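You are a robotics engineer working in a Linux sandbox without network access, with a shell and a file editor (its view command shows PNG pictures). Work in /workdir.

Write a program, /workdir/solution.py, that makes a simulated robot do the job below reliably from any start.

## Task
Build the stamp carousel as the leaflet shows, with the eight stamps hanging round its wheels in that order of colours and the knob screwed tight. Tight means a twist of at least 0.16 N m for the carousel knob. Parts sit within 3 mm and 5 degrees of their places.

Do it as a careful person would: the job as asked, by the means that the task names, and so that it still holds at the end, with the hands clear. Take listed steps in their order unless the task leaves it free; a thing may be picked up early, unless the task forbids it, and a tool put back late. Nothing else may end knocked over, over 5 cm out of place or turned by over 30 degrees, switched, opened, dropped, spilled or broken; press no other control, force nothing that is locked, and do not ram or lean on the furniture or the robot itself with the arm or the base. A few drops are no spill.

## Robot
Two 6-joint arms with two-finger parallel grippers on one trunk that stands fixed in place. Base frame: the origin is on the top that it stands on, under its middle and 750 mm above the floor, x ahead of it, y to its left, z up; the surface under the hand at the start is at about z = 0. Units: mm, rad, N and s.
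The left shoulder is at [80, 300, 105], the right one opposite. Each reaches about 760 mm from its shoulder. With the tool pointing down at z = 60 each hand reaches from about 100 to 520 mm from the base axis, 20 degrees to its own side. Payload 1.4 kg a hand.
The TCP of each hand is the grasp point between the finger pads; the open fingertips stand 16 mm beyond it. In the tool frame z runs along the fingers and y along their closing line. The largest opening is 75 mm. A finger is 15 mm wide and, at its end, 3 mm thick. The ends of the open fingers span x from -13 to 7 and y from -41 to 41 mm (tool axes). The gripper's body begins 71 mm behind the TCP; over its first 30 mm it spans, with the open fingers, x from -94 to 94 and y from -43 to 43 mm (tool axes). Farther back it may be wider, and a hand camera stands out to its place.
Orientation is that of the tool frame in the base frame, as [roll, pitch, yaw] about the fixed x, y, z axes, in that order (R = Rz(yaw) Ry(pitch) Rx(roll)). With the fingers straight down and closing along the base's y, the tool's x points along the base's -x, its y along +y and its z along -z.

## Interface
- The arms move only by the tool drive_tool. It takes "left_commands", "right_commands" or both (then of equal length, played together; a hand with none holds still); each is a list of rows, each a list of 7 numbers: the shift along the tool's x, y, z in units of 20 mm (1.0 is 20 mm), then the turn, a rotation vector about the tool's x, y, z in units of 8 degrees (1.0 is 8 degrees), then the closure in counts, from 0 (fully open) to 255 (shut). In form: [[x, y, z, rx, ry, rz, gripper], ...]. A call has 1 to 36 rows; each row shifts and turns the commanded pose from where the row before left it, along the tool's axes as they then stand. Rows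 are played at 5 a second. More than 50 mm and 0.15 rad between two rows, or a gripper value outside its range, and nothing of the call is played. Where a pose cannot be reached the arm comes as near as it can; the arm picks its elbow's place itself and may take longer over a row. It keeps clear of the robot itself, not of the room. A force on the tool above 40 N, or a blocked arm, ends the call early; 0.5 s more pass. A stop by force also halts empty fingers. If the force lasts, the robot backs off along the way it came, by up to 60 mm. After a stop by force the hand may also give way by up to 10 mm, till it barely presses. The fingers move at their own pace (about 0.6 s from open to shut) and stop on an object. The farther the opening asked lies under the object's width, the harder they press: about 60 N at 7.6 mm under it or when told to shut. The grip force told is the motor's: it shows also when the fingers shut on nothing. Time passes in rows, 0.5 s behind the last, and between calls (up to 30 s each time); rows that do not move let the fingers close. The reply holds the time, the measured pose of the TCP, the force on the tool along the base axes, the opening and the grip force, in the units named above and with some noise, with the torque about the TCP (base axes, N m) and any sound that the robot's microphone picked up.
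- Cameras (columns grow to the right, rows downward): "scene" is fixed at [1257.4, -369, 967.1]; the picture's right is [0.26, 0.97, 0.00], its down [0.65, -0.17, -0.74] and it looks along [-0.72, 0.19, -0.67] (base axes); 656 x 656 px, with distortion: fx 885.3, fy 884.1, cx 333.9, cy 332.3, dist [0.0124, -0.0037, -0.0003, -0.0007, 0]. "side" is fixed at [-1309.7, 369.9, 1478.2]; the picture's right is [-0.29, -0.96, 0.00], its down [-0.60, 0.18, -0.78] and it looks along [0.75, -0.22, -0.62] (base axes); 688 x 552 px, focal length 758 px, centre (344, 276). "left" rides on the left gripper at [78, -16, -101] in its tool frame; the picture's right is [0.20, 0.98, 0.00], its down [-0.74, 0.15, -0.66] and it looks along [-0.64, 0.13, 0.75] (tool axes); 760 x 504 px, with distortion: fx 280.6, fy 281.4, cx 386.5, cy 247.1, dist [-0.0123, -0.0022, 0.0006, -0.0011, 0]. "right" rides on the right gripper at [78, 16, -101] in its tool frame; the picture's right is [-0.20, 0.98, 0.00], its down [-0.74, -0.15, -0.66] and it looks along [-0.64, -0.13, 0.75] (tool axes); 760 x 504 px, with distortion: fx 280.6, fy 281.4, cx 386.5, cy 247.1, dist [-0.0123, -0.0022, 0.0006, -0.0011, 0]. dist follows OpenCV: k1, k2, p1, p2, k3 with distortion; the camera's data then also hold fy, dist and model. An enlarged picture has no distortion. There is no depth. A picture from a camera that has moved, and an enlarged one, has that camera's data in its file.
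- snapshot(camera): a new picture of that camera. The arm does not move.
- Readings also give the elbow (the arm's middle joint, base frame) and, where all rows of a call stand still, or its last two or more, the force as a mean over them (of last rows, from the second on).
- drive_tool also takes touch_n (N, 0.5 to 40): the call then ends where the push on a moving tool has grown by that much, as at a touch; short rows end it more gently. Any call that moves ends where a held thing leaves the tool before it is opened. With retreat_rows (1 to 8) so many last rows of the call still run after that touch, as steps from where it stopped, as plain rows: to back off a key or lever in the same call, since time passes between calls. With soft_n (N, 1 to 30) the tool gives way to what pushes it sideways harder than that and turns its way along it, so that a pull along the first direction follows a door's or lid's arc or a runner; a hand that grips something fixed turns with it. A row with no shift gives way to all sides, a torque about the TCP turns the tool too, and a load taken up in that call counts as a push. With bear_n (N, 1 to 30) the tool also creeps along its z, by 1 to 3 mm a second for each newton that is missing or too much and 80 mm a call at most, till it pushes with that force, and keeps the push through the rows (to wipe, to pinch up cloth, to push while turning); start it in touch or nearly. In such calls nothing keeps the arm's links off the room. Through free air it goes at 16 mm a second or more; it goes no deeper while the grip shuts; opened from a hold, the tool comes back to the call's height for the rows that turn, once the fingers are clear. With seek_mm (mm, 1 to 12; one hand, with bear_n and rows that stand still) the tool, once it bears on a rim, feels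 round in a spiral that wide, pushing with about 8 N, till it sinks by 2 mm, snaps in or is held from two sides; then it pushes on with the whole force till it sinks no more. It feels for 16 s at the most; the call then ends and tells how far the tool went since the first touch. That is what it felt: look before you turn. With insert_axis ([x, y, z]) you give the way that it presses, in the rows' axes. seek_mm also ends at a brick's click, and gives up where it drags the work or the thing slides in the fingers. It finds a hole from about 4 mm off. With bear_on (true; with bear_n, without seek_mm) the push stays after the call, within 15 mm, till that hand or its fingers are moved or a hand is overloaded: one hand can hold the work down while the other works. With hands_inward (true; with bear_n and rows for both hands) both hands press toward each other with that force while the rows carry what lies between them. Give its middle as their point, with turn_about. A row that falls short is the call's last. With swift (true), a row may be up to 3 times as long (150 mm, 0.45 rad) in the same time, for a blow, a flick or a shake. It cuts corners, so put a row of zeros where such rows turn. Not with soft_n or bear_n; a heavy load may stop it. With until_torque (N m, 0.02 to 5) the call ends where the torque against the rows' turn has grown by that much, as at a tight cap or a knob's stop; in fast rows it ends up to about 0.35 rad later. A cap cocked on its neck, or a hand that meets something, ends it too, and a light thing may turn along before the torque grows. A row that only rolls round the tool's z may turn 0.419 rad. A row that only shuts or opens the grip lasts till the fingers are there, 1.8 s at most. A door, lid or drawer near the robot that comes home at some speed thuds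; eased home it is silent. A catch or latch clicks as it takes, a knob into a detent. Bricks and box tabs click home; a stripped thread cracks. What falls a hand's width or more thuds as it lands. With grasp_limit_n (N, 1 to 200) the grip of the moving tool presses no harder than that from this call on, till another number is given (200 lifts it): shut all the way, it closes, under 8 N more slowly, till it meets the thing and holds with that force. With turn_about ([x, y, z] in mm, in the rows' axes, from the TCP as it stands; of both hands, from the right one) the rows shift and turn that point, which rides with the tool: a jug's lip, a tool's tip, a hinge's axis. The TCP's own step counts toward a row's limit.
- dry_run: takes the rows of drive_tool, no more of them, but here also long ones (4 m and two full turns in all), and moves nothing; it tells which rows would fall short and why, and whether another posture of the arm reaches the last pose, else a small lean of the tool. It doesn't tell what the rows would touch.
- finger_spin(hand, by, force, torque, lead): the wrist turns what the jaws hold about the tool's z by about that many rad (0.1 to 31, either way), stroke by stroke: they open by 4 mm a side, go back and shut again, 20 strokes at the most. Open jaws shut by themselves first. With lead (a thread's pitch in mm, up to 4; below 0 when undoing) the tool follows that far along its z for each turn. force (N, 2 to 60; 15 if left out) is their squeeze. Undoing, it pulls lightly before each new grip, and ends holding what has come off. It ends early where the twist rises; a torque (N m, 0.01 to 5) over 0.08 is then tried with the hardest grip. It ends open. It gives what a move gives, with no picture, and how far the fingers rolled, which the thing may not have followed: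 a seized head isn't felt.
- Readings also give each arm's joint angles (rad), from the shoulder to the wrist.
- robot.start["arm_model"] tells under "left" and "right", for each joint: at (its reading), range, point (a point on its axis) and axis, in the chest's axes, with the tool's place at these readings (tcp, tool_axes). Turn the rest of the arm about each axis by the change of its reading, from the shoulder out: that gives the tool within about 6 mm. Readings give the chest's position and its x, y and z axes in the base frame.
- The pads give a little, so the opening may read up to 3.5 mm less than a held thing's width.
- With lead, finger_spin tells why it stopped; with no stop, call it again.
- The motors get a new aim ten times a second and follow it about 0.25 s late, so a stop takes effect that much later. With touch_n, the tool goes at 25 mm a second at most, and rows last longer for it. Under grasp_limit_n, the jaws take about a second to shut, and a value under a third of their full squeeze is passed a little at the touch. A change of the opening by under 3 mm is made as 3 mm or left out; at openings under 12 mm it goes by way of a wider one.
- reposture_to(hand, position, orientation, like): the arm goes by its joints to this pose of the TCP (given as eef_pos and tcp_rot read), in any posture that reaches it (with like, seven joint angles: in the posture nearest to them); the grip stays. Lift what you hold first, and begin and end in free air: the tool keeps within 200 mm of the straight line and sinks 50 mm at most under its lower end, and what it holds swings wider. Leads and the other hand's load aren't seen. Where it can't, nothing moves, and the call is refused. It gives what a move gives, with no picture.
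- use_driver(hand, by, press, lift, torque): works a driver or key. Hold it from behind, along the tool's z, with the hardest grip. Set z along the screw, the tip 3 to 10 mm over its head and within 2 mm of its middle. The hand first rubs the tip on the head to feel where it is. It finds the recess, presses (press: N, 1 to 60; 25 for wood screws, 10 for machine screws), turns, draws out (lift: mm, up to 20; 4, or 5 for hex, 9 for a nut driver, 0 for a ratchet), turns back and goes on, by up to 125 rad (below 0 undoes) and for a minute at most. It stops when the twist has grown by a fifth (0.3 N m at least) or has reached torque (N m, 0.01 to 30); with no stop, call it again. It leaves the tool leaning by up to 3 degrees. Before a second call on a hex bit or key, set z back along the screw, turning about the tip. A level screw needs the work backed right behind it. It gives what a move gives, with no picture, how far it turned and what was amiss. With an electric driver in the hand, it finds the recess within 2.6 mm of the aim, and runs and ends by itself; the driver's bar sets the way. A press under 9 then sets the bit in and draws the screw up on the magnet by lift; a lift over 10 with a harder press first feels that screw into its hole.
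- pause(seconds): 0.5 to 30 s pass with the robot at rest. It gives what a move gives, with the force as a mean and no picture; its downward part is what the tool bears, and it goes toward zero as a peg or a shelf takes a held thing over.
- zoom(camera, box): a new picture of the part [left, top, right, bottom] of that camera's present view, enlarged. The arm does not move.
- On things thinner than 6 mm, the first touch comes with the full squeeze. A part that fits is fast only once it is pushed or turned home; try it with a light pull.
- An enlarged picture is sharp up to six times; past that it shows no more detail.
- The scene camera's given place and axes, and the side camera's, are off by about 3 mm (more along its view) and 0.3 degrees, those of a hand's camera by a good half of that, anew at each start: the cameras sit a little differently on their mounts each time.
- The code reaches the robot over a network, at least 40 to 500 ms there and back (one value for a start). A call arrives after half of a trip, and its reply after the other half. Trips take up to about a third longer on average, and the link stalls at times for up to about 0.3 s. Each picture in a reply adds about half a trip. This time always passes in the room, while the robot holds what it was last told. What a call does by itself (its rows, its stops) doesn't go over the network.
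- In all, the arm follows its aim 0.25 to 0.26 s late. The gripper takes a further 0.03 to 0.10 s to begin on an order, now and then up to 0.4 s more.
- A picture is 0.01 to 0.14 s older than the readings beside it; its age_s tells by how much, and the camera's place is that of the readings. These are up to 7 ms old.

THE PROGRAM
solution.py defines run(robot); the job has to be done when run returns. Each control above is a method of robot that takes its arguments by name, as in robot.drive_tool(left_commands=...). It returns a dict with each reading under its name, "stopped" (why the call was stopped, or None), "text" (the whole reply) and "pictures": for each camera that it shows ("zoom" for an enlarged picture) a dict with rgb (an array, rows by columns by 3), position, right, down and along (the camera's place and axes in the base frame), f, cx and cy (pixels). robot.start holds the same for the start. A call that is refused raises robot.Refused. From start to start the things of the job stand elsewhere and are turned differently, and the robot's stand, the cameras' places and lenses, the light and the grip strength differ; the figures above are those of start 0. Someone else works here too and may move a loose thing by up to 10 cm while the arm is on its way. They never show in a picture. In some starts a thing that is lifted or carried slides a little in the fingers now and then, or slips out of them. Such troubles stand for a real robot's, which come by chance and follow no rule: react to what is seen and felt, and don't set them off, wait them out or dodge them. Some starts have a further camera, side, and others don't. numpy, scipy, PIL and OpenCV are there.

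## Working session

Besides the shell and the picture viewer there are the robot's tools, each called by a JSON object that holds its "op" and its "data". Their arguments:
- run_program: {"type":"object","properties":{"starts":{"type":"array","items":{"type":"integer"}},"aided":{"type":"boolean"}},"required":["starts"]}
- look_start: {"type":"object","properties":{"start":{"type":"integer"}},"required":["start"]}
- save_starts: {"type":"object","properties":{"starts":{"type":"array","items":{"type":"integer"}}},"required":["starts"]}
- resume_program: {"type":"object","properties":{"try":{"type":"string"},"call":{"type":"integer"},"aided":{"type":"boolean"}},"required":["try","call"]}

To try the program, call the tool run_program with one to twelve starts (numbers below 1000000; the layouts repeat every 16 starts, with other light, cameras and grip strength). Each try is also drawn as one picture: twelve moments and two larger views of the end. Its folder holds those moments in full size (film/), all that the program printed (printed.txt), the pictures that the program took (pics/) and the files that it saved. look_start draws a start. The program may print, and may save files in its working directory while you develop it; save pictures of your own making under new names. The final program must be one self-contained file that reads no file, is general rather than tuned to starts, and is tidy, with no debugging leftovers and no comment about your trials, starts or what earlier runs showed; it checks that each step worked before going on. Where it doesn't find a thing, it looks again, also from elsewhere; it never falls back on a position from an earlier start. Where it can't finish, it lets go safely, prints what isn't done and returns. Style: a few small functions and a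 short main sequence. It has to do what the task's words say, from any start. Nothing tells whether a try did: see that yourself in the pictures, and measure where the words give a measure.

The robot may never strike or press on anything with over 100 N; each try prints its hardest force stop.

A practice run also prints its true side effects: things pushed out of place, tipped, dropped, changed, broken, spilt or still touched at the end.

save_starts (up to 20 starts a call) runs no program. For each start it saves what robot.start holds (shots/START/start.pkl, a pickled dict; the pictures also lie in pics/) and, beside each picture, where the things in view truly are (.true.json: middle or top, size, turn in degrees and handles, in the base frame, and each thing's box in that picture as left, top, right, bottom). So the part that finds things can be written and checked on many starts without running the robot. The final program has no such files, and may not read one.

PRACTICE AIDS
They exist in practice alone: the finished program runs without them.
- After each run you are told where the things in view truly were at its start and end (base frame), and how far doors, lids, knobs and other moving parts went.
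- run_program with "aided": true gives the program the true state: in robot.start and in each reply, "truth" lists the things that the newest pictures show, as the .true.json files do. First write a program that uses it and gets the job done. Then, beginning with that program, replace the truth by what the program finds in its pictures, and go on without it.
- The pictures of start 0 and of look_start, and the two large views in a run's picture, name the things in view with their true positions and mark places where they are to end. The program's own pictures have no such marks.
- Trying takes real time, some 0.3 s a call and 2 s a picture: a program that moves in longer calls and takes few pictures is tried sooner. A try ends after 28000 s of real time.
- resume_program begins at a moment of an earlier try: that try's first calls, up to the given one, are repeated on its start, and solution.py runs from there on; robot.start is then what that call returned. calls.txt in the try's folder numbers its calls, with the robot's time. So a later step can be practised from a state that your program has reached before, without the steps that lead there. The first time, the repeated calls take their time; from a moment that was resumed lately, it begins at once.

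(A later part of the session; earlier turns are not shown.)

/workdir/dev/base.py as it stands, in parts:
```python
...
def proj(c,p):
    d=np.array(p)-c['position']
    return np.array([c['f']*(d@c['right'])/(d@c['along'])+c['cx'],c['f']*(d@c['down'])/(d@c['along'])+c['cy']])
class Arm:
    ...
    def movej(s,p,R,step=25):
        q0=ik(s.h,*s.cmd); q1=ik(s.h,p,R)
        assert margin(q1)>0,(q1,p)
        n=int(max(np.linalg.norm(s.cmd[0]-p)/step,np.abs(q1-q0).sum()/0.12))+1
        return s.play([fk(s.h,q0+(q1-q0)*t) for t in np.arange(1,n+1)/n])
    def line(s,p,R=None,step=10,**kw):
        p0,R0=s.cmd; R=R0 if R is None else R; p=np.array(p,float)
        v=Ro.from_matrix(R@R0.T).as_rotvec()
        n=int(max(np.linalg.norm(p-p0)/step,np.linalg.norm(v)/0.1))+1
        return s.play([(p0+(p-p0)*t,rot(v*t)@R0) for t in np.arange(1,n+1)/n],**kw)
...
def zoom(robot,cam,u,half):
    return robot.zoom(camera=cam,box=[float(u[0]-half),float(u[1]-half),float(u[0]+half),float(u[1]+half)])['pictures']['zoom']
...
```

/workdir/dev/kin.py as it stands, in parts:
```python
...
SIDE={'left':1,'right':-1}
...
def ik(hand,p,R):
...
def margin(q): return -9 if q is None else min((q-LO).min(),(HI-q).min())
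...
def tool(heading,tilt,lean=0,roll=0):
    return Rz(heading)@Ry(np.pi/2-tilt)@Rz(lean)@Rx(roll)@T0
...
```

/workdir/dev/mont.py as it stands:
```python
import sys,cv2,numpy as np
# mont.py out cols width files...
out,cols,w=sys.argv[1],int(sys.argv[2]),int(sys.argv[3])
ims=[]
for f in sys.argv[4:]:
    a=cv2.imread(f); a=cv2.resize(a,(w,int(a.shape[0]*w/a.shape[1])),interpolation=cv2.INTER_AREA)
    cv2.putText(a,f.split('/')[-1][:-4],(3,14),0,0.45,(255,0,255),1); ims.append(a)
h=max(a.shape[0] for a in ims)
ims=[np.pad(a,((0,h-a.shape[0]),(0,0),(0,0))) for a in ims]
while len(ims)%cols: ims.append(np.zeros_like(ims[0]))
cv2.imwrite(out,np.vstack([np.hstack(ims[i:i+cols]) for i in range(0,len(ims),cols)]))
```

View /tmp/a.png

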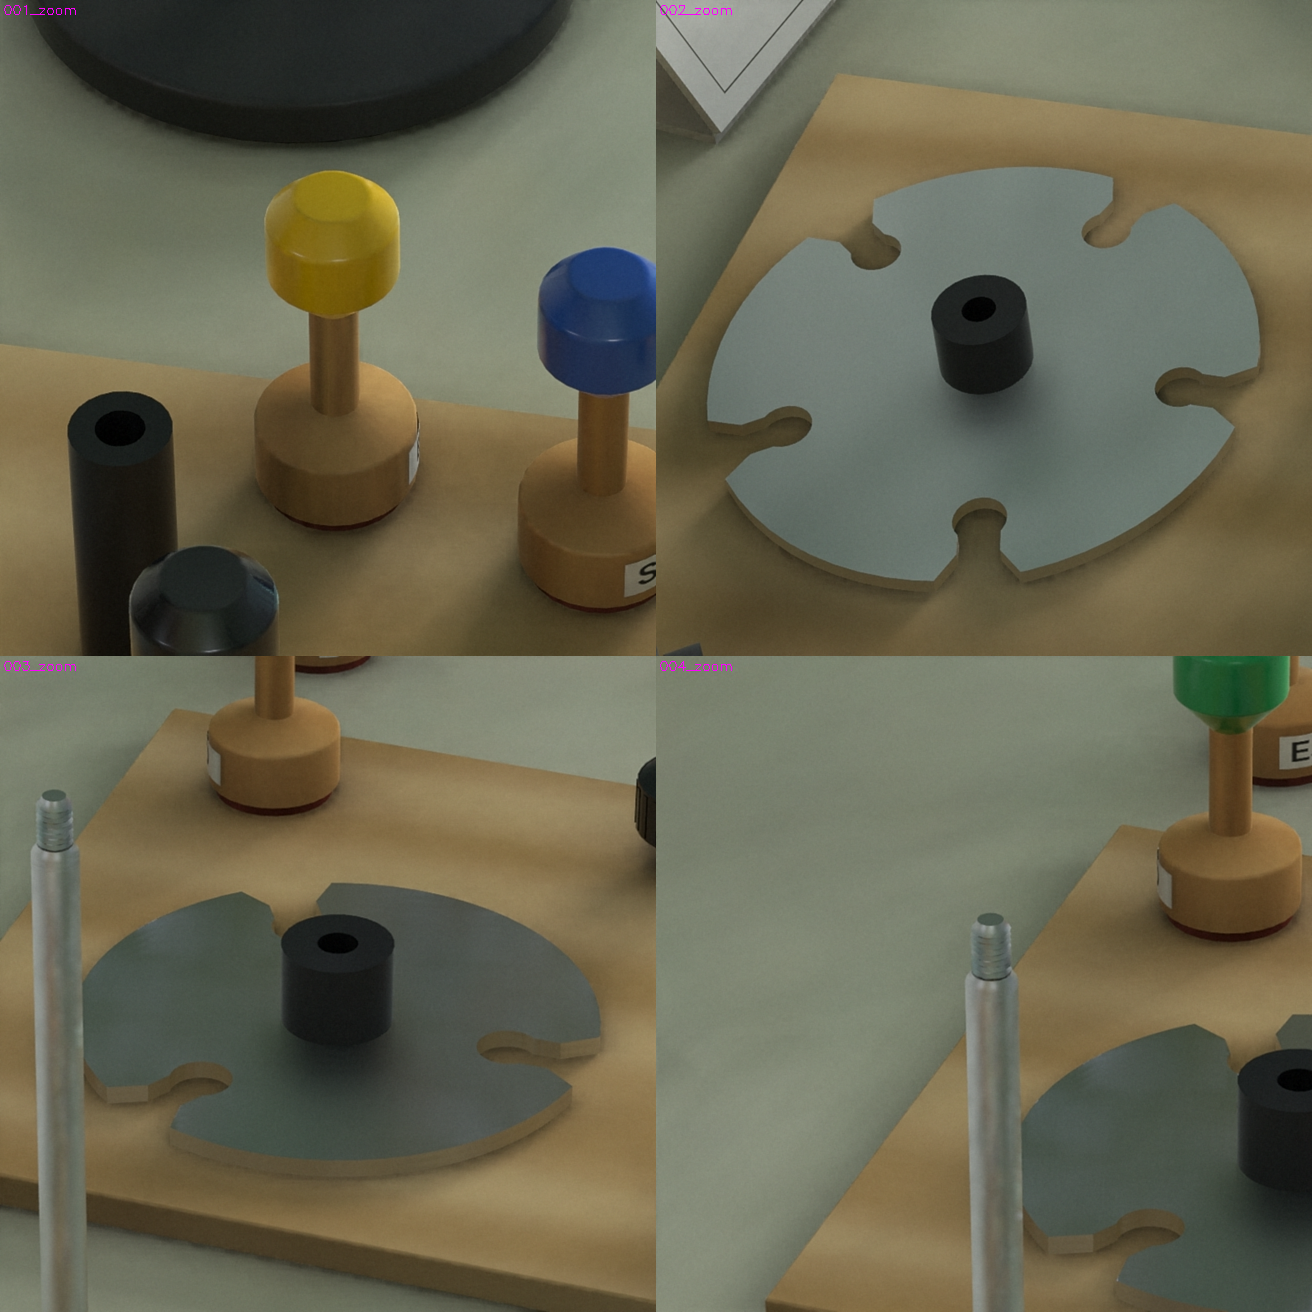

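View /tmp/b.png

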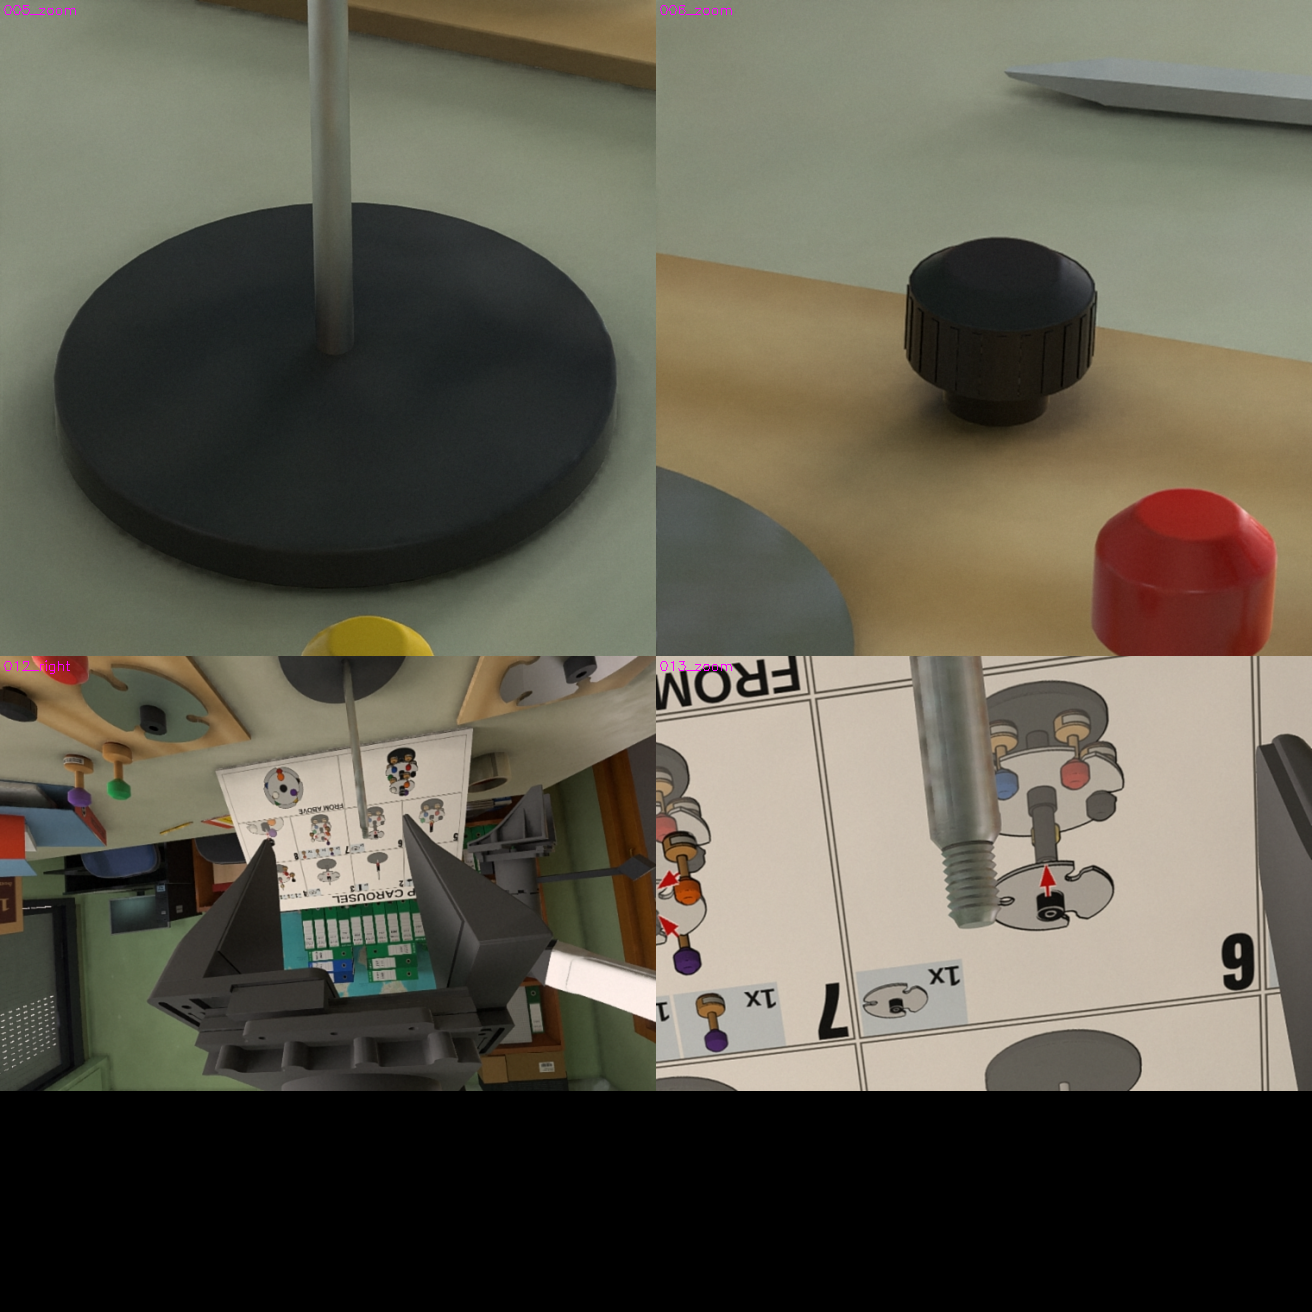

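```bash
cd /workdir/dev; cat > v0.py <<'EOF'
import numpy as np, cv2, json
from scipy.spatial.transform import Rotation as Ro
from scipy.optimize import least_squares
from scipy.ndimage import gaussian_filter1d
np.set_printoptions(precision=2,suppress=True,linewidth=160)
def rot(v): return Ro.from_rotvec(v).as_matrix()
class View:
    def __init__(s,d):
        rgb=d['rgb']; s.f,s.c=d['f'],np.array([d['cx'],d['cy']])
        if d.get('dist') is not None:
            K=np.array([[d['f'],0,d['cx']],[0,d['fy'],d['cy']],[0,0,1.]]); K2=K.copy(); K2[1,1]=d['f']
            rgb=cv2.undistort(rgb,K,np.array(d['dist']),None,K2)
        s.rgb=rgb; s.img=np.sqrt(rgb.astype(np.float32)+8)*16
        s.p=np.array(d['position'],float); s.R=Ro.from_matrix(np.array([d['right'],d['down'],d['along']]).T).as_matrix()
    def px(s,P):
        Q=(np.asarray(P,float)-s.p)@s.R
        return s.f*Q[...,:2]/Q[...,2:]+s.c
    def ray(s,u):
        u=np.asarray(u,float); d=np.concatenate([(u-s.c)/s.f,np.ones(u.shape[:-1]+(1,))],-1)@s.R.T
        return d/np.linalg.norm(d,axis=-1,keepdims=True)
    def at(s,u,z):
        d=s.ray(u); return s.p+d*((z-s.p[2])/d[...,2:])
def load(f):
    d=json.load(open(f[:-4]+'.json')); d['rgb']=cv2.imread(f)[...,::-1].copy(); return View(d)
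def outline(prof,eye,step=2.0,ref=None):
    """prof closed polyline (r,h); returns pts,tangents, visible"""
    prof=np.array(prof,float); ref=prof if ref is None else np.array(ref,float)
    P=[];T=[]
    az=np.arctan2(eye[1],eye[0]); rho=np.hypot(*eye[:2])
    for (r,h),(r0,_) in zip(prof,ref):
        if r0>0:
            a=az+np.linspace(0,2*np.pi,max(12,min(100,int(2*np.pi*r0/step))),endpoint=False)
            P.append(np.c_[r*np.cos(a),r*np.sin(a),h+0*a]);T.append(np.c_[-np.sin(a),np.cos(a),0*a])
    for i in range(len(prof)-1):
        (r0,h0),(r1,h1)=prof[i],prof[i+1]
        L=np.linalg.norm(ref[i+1]-ref[i])
        if ref[i+1,1]<=ref[i,1]: continue
        k=(r1-r0)/(h1-h0); c=(r0+k*(eye[2]-h0))/rho
        n=max(1,int(L/step)); t=(np.arange(n)+.5)/n
        for sg in (1,-1):
            a=az+sg*np.arccos(np.clip(c,-1,1)); e=np.array([np.cos(a),np.sin(a),0])
            P.append(np.outer(r0+(r1-r0)*t,e)+np.outer(h0+(h1-h0)*t,[0,0,1])+(0 if abs(c)<1 else np.nan)); T.append(np.tile(e*k+[0,0,1],(n,1)))
    P=np.vstack(P);T=np.vstack(T)
    return P,T
def inside(prof,X,eps=0.08):
    prof=np.array(prof,float); r=np.hypot(X[...,0],X[...,1]); h=X[...,2]
    up=np.r_[True,np.cumprod(np.diff(prof[:,1])>=0).astype(bool)]
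    pr=prof[up]; H=pr[:,1]+1e-6*np.arange(len(pr))
    k=np.argmax(pr[:,1]==pr[:,1].max())
    return (r<np.interp(h,H[:k+1],pr[:k+1,0])-eps)&(h>H[0]+eps)&(h<H[-1]-eps)
def visible(prof,P,eye):
    d=eye-P; d/=np.linalg.norm(d,axis=1)[:,None]
    s=np.r_[0.3,0.6,np.arange(1,10,1.),np.arange(10,130,2.)]
    return ~inside(prof,P[:,None]+d[:,None]*s[:,None]).any(1)&np.isfinite(P[:,0])
def edges(v,U,N,rad):
    s=np.arange(-rad-3,rad+3.01,0.5)
    Tn=np.c_[-N[:,1],N[:,0]]
    acc=0
    for t in (-2,-1,0,1,2):
        G=(U[:,None]+N[:,None]*s[:,None]+Tn[:,None]*t).astype(np.float32)
        acc=acc+cv2.remap(v.img,G[...,0],G[...,1],cv2.INTER_LINEAR,borderMode=cv2.BORDER_REPLICATE)/5
    g=np.linalg.norm(gaussian_filter1d(acc,1.6,axis=1,order=1),axis=2)*2
    w=g*np.exp(-0.5*(s/rad)**2)*np.r_[[0]*6,np.ones(len(s)-12),[0]*6]
    w[:,1:-1]*=(g[:,1:-1]>=g[:,2:])&(g[:,1:-1]>=g[:,:-2])
    k=np.clip(w.argmax(1),1,len(s)-2); i=np.arange(len(U))
    a,b,c=g[i,k-1],g[i,k],g[i,k+1]
    off=s[k]+0.25*(a-c)/np.minimum(a-2*b+c,-1e-6)
    return off,np.where(w[i,k]>0,b,0)
def draw(v,U,out=None,col=(255,0,255)):
    im=v.rgb[...,::-1].copy() if out is None else out
    for u in U:
        if np.isfinite(u).all() and abs(u).max()<5000: cv2.circle(im,tuple(int(x*16) for x in u),14,col,-1,cv2.LINE_AA,4)
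    return im
def fit(items,x0,rads=(20,10,5,3,2),sig=None,step=1.5):
    """items(x)->list of (view,prof,pos,R)"""
    x=np.array(x0,float); ref=[it[1] for it in items(x)]
    def geo(x):
        out=[]
        for (v,prof,p,R),rf in zip(items(x),ref):
            eye=(v.p-p)@R; P,T=outline(prof,eye,step,rf); out.append((v,prof,eye,P,v.px(P@R.T+p),v.px((P+0.01*T)@R.T+p)))
        return out
    for rad in rads:
        M=[]
        for v,prof,eye,P,U,U2 in geo(x):
            ok=visible(prof,P,eye)&(U>4).all(1)&(U<np.array(v.rgb.shape[1::-1])-4).all(1)
            t=U2-U; t/=np.linalg.norm(t,axis=1)[:,None]; N=np.c_[t[:,1],-t[:,0]]
            idx=np.nonzero(ok)[0]
            off,g=edges(v,U[idx],N[idx],rad); k=g>1.2; idx=idx[k]
            M.append((idx,U[idx]+N[idx]*off[k,None],N[idx],np.minimum(g[k]/5,1)))
        def res(x):
            r=[np.nan_to_num(((G[4][i]-E)*N).sum(1))*w for G,(i,E,N,w) in zip(geo(x),M)]
            if sig is not None: r.append((x-x0)/sig*0.3)
            return np.concatenate(r)
        o=least_squares(res,x,loss='cauchy',f_scale=rad/6,max_nfev=12); x=o.x
    ims={}
    for G,m in zip(geo(x),M): 
        v=G[0]; ok=visible(G[1],G[3],G[2]); ims[id(v)]=draw(v,G[4][ok],ims.get(id(v)))
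    return x,np.median(abs(o.fun)),list(ims.values())
EOF
cat > m1.py <<'EOF'
from v0 import *
D='../runs/005_start5/pics/'
V=[load(D+f'00{i}_zoom.png') for i in range(1,7)]
I=np.eye(3)
def anchor(v,u,p,h):
    q=v.at(u,p[2]+h); return np.array([q[0],q[1],p[2]])
def st(a): return [(0,0),(a[0],0),(a[0],a[1]),(15,a[1]),(15,a[2]),(a[3],a[4]),(a[3],a[5]),(a[6],a[7]),(a[6],a[8]),(a[9],69),(0,69)]
p=anchor(V[0],[331,195],[0,0,8],69); print(p)
x,e,ims=fit(lambda x:[(V[0],st(x[3:]),x[:3],I)],[*p,13.5,2.5,16,4.5,19,45,12,52,63,6.6],sig=np.array([9]*3+[2]*10),rads=(12,10,5,3,2)); print(x,e); out=ims
p=anchor(V[0],[120,428],[0,0,8],55); print(p)
x,e,ims=fit(lambda x:[(V[0],[(x[3],0),(9,0),(9,55),(x[3],55)],x[:3],I)],[*p,4.4],sig=np.array([9]*3+[2]),rads=(8,5,3,2)); print('tube',x,e); out+=ims
p=anchor(V[5],[345,262],[0,0,8],24); print(p)
x,e,ims=fit(lambda x:[(V[5],[(0,0),(x[3],0),(x[3],x[4]),(14,x[4]),(14,x[5]),(x[6],24),(0,24)],x[:3],I)],[*p,7.5,8,21,8],sig=np.array([9]*3+[2]*4),rads=(12,8,5,3,2)); print('knob',x,e); out+=ims
p=anchor(V[1],[322,309],[0,0,8],22); print(p)
x,e,ims=fit(lambda x:[(V[1],[(x[3],0),(70,0),(70,x[4]),(x[5],x[4]),(x[5],x[6]),(x[3],x[6])],x[:3],I)],[*p,4.4,4,12,22],sig=np.array([9]*3+[2]*4),rads=(12,8,5,3,2)); print('wheel',x,e); out+=ims
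c=x[:3]+[0,0,x[4]]
def flat(v,c,R):
    g=np.mgrid[-R:R:0.15,-R:R:0.15]; P=np.stack([c[0]+g[1],c[1]-g[0],c[2]+0*g[0]],-1); U=v.px(P).astype(np.float32)
    return cv2.remap(v.rgb[...,::-1].copy(),U[...,0],U[...,1],cv2.INTER_CUBIC)
cv2.imwrite('/tmp/w1.png',flat(V[1],c,75))
p=anchor(V[2],[337,287],[0,0,8],22); print(p)
x,e,ims=fit(lambda x:[(V[2],[(x[3],0),(56,0),(56,x[4]),(x[5],x[4]),(x[5],x[6]),(x[3],x[6])],x[:3],I)],[*p,4.4,4,12,22],sig=np.array([9]*3+[2]*4),rads=(12,8,5,3,2)); print('wheel',x,e); out+=ims
cv2.imwrite('/tmp/w2.png',flat(V[2],x[:3]+[0,0,x[4]],75))
p=anchor(V[4],[335,347],[0,0,0],12); print(p)
def ft(a): return [(0,0),(60,0),(60,a[0]),(a[1],a[0]),(a[1],a[2]),(a[3],a[4]),(a[3],a[5]),(a[6],a[7]),(0,a[7])]
x,e,ims=fit(lambda x:[(v,ft(x[3:]),x[:3],I) for v in (V[3],V[4])],[*p,12,4,171,3,172.5,180,2,182],sig=np.array([9]*3+[2]*8),rads=(16,12,8,5,3,2),step=1); print('foot',x,e); out+=ims
cv2.imwrite('/tmp/a.png',np.vstack([np.hstack([out[0],out[2]]),np.hstack(out[5:7])]))
cv2.imwrite('/tmp/b.png',np.hstack([cv2.imread('/tmp/w1.png'),cv2.imread('/tmp/w2.png')]))
EOF
time python3 m1.py
```

```text
[222.53  24.05   8.  ]
[220.68  24.81   9.77  12.91   2.18  15.13   4.43  19.33  44.56  11.8   51.5   63.94   6.84] 0.21002509764385216
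[197.88  75.06   8.  ]
tube [198.15  75.03   7.76   4.31] 0.0952527887957782
[ 570.52 -276.48    8.  ]
knob [ 568.83 -275.84    8.69    7.77    8.21   20.29    8.51] 0.209272776961246
[234.3  173.02   8.  ]
wheel [230.35 173.58  16.04   4.22  -0.01  11.92  17.99] 0.10101718585450273
[ 538.2  -170.16    8.  ]
wheel [ 533.62 -167.96   11.08    4.23    3.96   11.93   22.01] 0.17194573299188226
[378.51 -37.65   0.  ]
foot [370.92 -34.17   3.25   9.57   4.06 172.66   1.97 172.5  181.07   0.   179.97] 0.34031371681172556
real	0m2.645s
user	0m2.560s
sys	0m0.239s
```

View /tmp/a.png

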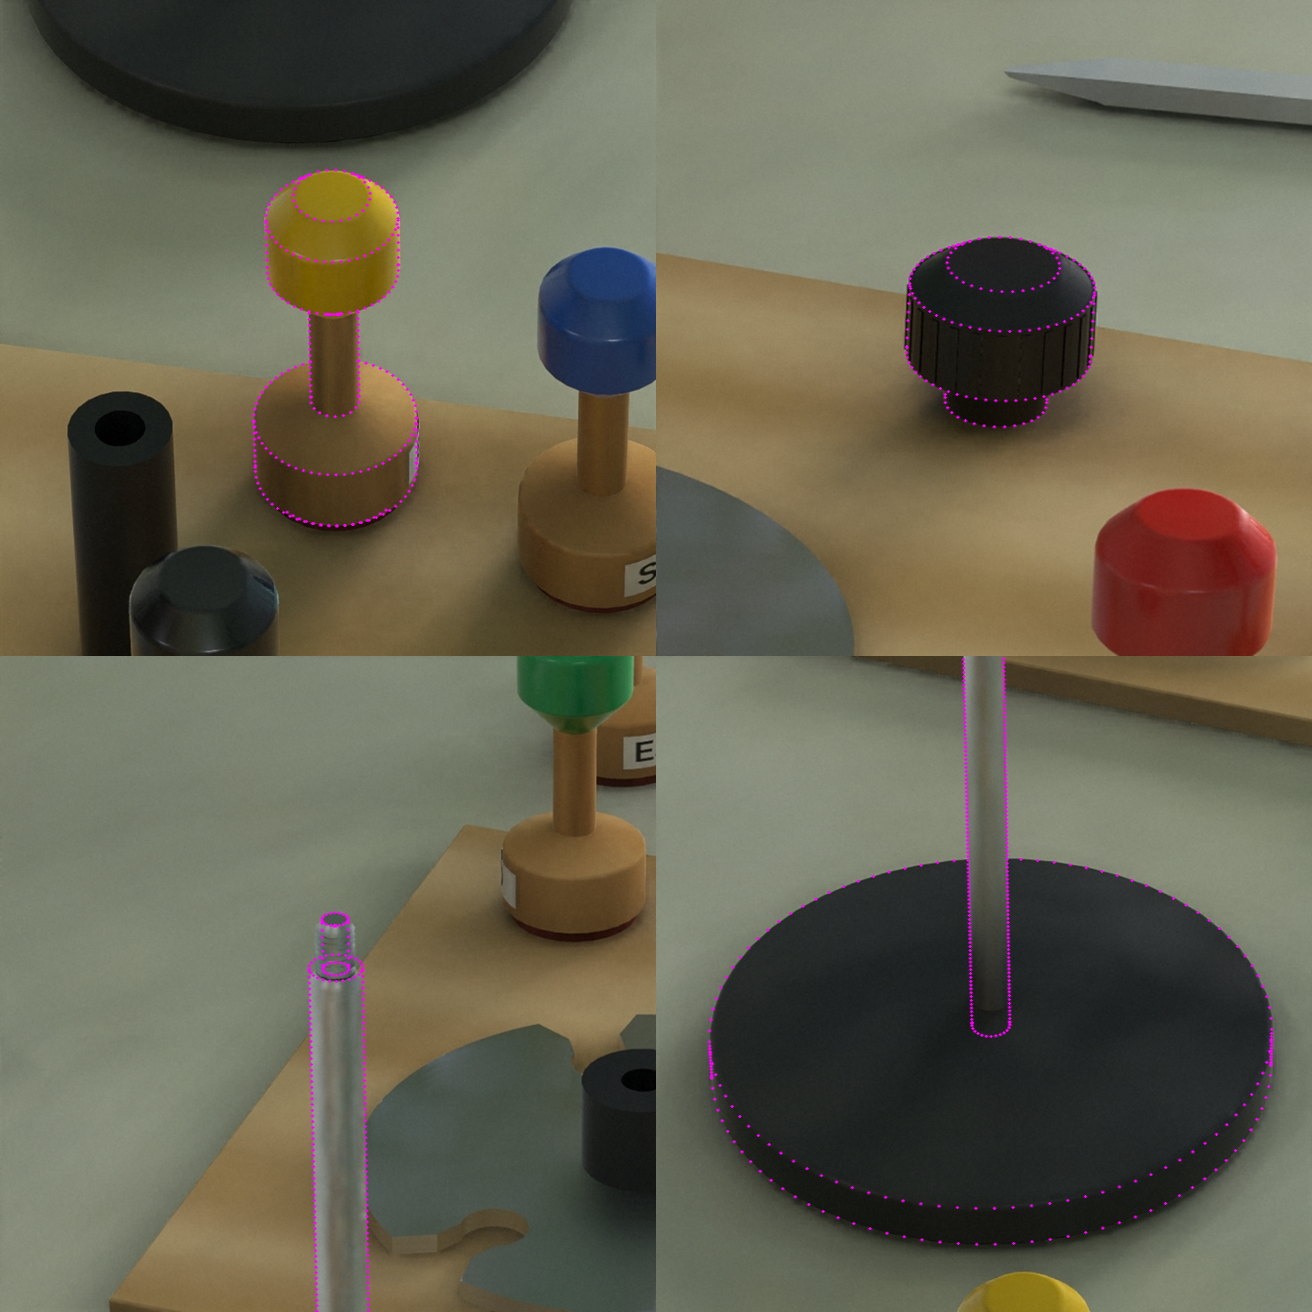

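View /tmp/b.png

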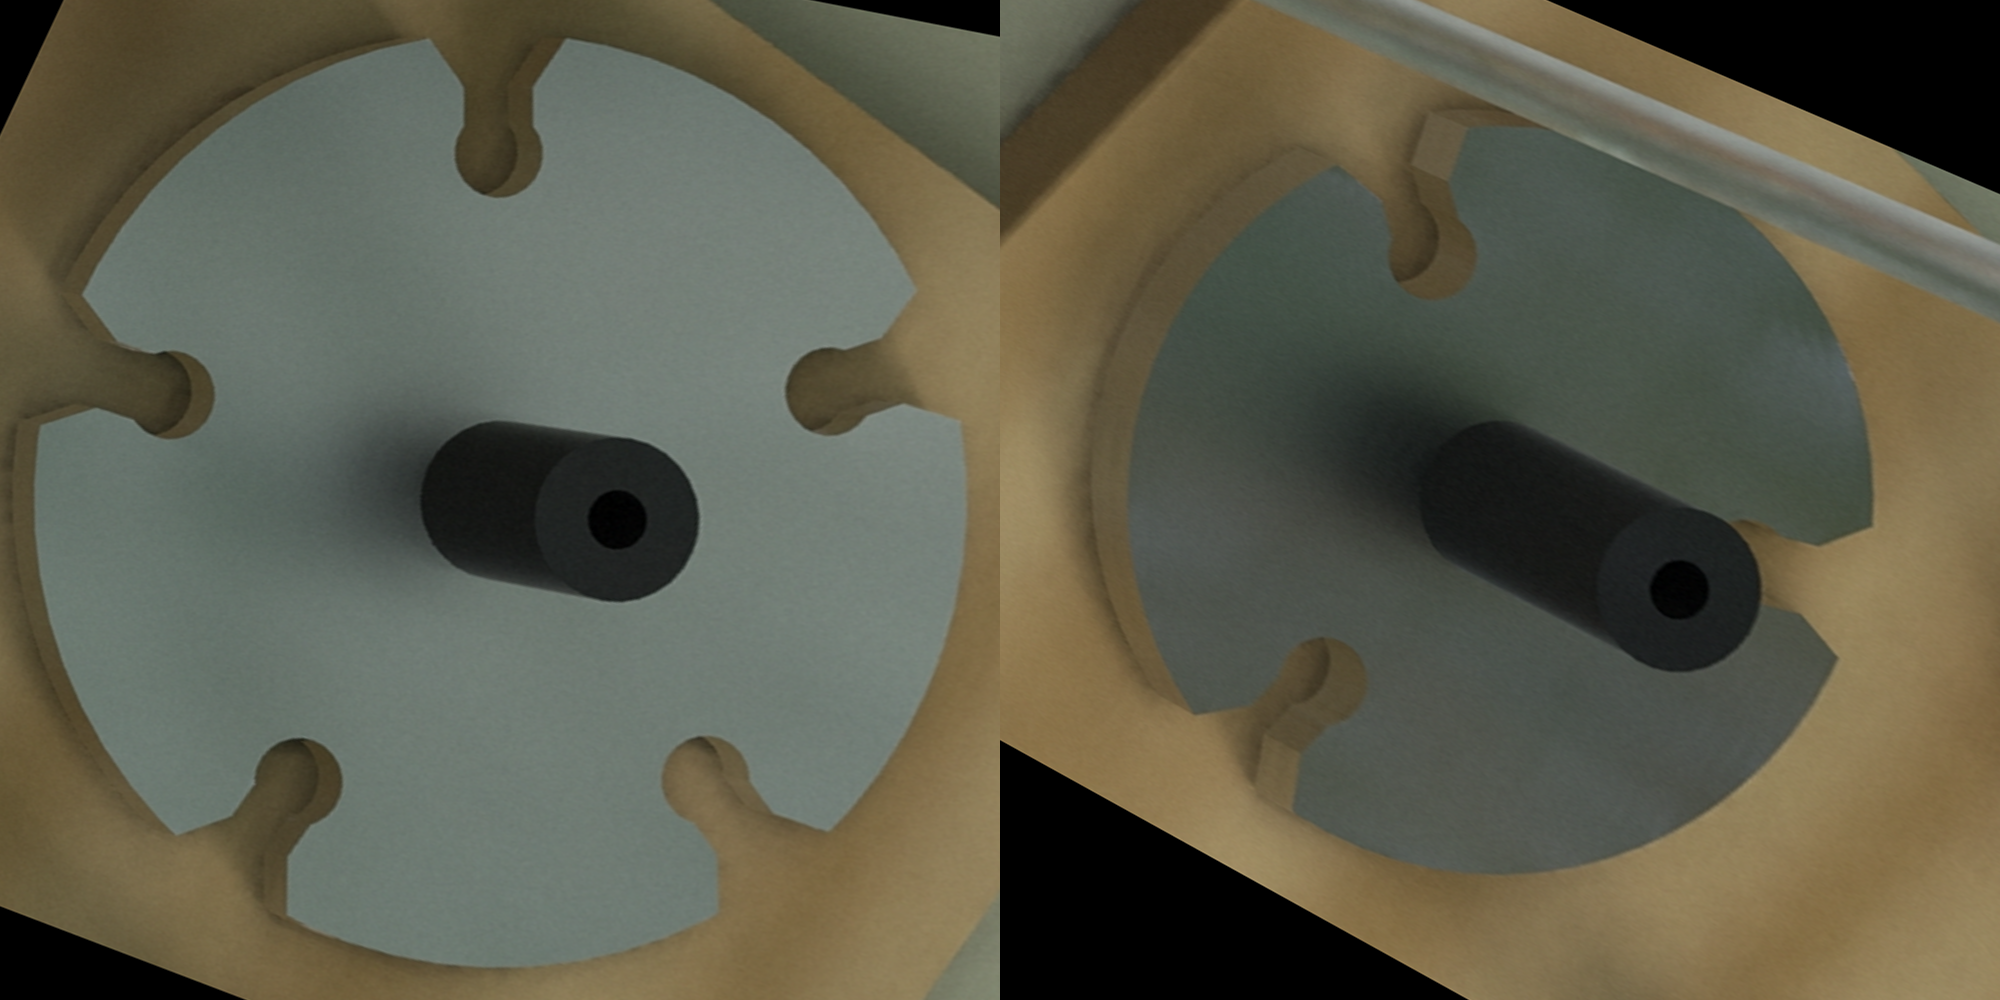

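```bash
cd /workdir
cat > solution.py <<'EOF'
import sys; sys.path.insert(0,'/workdir/dev')
from base import *
def run(robot):
    d=np.radians; log=[]; rng=np.random.default_rng(1)
    for h in ('right','left'):
        a=Arm(robot,h); s=SIDE[h]
        a.line(a.cmd[0]+[-60,0,20],tool(0,d(10)))
        def shot():
            z=robot.zoom(camera=h,box=[0,0,760,504])['pictures']['zoom']
            log.append(dict(h=h,r={k:v for k,v in a.r.items() if k!='pictures'},cmd=a.cmd,pic=z))
        n=0
        while n<22:
            p=np.array([rng.uniform(230,400),s*rng.uniform(170,330),rng.uniform(130,240)])
            R=tool(d(rng.uniform(-60,60)-s*15),d(rng.uniform(-10,30)),d(rng.uniform(-15,15)),0)
            if margin(ik(h,p,R))<0.03: continue
            a.movej(p,R); shot(); n+=1
        p=np.array([300,s*230,160.]);R=tool(0,d(15))
        for dp in ([0,0,0],[0,15,0],[0,0,0],[0,-15,0],[0,0,0],[0,0,20],[0,0,0],[0,0,-20],[0,0,0],[20,0,0],[0,0,0],[-20,0,0],[0,0,0]):
            a.movej(p+dp,R); shot()
        a.movej(np.array([250,s*380,150.]),tool(s*0.4,0.1))
    pickle.dump(log,open('log.pkl','wb'))
EOF
```

```text
(no output)
```

{"op": "run_program", "data": {"starts": [12,28]}}

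```text
start 12: the program ran to its end; ended at 233 s after 144 calls; force stops 0; side effects: none; picture: runs/006_start12/film.png
truly, at the start (base frame, mm): carousel foot middle [335.0, 8.0, 91.0], turned -80.0 degrees; spacer tube middle [200.0, 269.0, 36.0], turned -151.0 degrees; large stamp wheel middle [397.0, 184.0, 19.0], turned -98.0 degrees; urgent stamp middle [259.0, -163.0, 43.0], turned -90.0 degrees; shipped stamp middle [205.0, 160.0, 43.0], turned -90.0 degrees; checked stamp middle [450.0, -393.0, 14.0], turned -10.0 degrees; draft stamp middle [254.0, 247.0, 43.0], turned -155.0 degrees; void stamp middle [205.0, 225.0, 43.0], turned -90.0 degrees; spacer tube middle [228.0, -292.0, 36.0], turned -90.0 degrees; small stamp wheel middle [403.0, -214.0, 19.0], turned 8.0 degrees; filed stamp middle [270.0, 160.0, 43.0], turned -90.0 degrees; received stamp middle [194.0, -162.0, 43.0], turned -90.0 degrees; export stamp middle [258.0, -228.0, 43.0], turned -90.0 degrees; carousel knob middle [386.0, -380.0, 12.0], turned 32.0 degrees; left stamp board middle [315.0, 225.0, 12.0], turned -90.0 degrees; right stamp board middle [303.0, -228.0, 12.0], turned -90.0 degrees
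truly, at the end (base frame, mm): carousel foot middle [335.0, 8.0, 91.0], turned -80.0 degrees; spacer tube middle [200.0, 269.0, 36.0], turned -151.0 degrees; large stamp wheel middle [397.0, 184.0, 19.0], turned -98.0 degrees; urgent stamp middle [259.0, -163.0, 43.0], turned -90.0 degrees; shipped stamp middle [205.0, 160.0, 43.0], turned -90.0 degrees; checked stamp middle [450.0, -393.0, 14.0], turned -10.0 degrees; draft stamp middle [254.0, 247.0, 43.0], turned -155.0 degrees; void stamp middle [205.0, 225.0, 43.0], turned -90.0 degrees; spacer tube middle [228.0, -292.0, 36.0], turned -90.0 degrees; small stamp wheel middle [403.0, -214.0, 19.0], turned 8.0 degrees; filed stamp middle [270.0, 160.0, 43.0], turned -90.0 degrees; received stamp middle [194.0, -162.0, 43.0], turned -90.0 degrees; export stamp middle [258.0, -228.0, 43.0], turned -90.0 degrees; carousel knob middle [386.0, -380.0, 12.0], turned 32.0 degrees; ballpoint pen middle [271.0, -420.0, 4.0], turned -172.0 degrees; right stamp board middle [303.0, -228.0, 12.0], turned -90.0 degrees

start 28: the program ran to its end; ended at 205 s after 144 calls; force stops 0; side effects: none; picture: runs/006_start28/film.png
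truly, at the start (base frame, mm): carousel foot middle [335.0, 8.0, 91.0], turned -80.0 degrees; spacer tube middle [200.0, 269.0, 36.0], turned -151.0 degrees; large stamp wheel middle [397.0, 184.0, 19.0], turned -98.0 degrees; urgent stamp middle [259.0, -163.0, 43.0], turned -90.0 degrees; shipped stamp middle [205.0, 160.0, 43.0], turned -90.0 degrees; checked stamp middle [450.0, -393.0, 14.0], turned -10.0 degrees; draft stamp middle [254.0, 247.0, 43.0], turned -155.0 degrees; void stamp middle [205.0, 225.0, 43.0], turned -90.0 degrees; spacer tube middle [228.0, -292.0, 36.0], turned -90.0 degrees; small stamp wheel middle [403.0, -214.0, 19.0], turned 8.0 degrees; filed stamp middle [270.0, 160.0, 43.0], turned -90.0 degrees; received stamp middle [194.0, -162.0, 43.0], turned -90.0 degrees; export stamp middle [258.0, -228.0, 43.0], turned -90.0 degrees; carousel knob middle [386.0, -380.0, 12.0], turned 32.0 degrees; left stamp board middle [315.0, 225.0, 12.0], turned -90.0 degrees; right stamp board middle [303.0, -228.0, 12.0], turned -90.0 degrees
truly, at the end (base frame, mm): carousel foot middle [335.0, 8.0, 91.0], turned -80.0 degrees; spacer tube middle [200.0, 269.0, 36.0], turned -151.0 degrees; large stamp wheel middle [397.0, 184.0, 19.0], turned -98.0 degrees; urgent stamp middle [259.0, -163.0, 43.0], turned -90.0 degrees; shipped stamp middle [205.0, 160.0, 43.0], turned -90.0 degrees; checked stamp middle [450.0, -393.0, 14.0], turned -10.0 degrees; draft stamp middle [254.0, 247.0, 43.0], turned -155.0 degrees; void stamp middle [205.0, 225.0, 43.0], turned -90.0 degrees; spacer tube middle [228.0, -292.0, 36.0], turned -90.0 degrees; small stamp wheel middle [403.0, -214.0, 19.0], turned 8.0 degrees; filed stamp middle [270.0, 160.0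, 43.0], turned -90.0 degrees; received stamp middle [194.0, -162.0, 43.0], turned -90.0 degrees; export stamp middle [258.0, -228.0, 43.0], turned -90.0 degrees; carousel knob middle [386.0, -380.0, 12.0], turned 32.0 degrees; ballpoint pen middle [271.0, -420.0, 4.0], turned -172.0 degrees; right stamp board middle [303.0, -228.0, 12.0], turned -90.0 degrees
```

```bash
cd /workdir; ls runs
```

```text
002_start12
003_start1
004_start1
005_start5
006_start12
006_start28
```

```bash
cd /workdir; python3 dev/mont.py /tmp/a.png 3 560 $(ls runs/006_start28/pics/*zoom.png | sed -n '1p;3p;6p;23p;37p;40p;44p;58p') runs/006_start28/pics/000_scene.png
```

```text
(no output)
```

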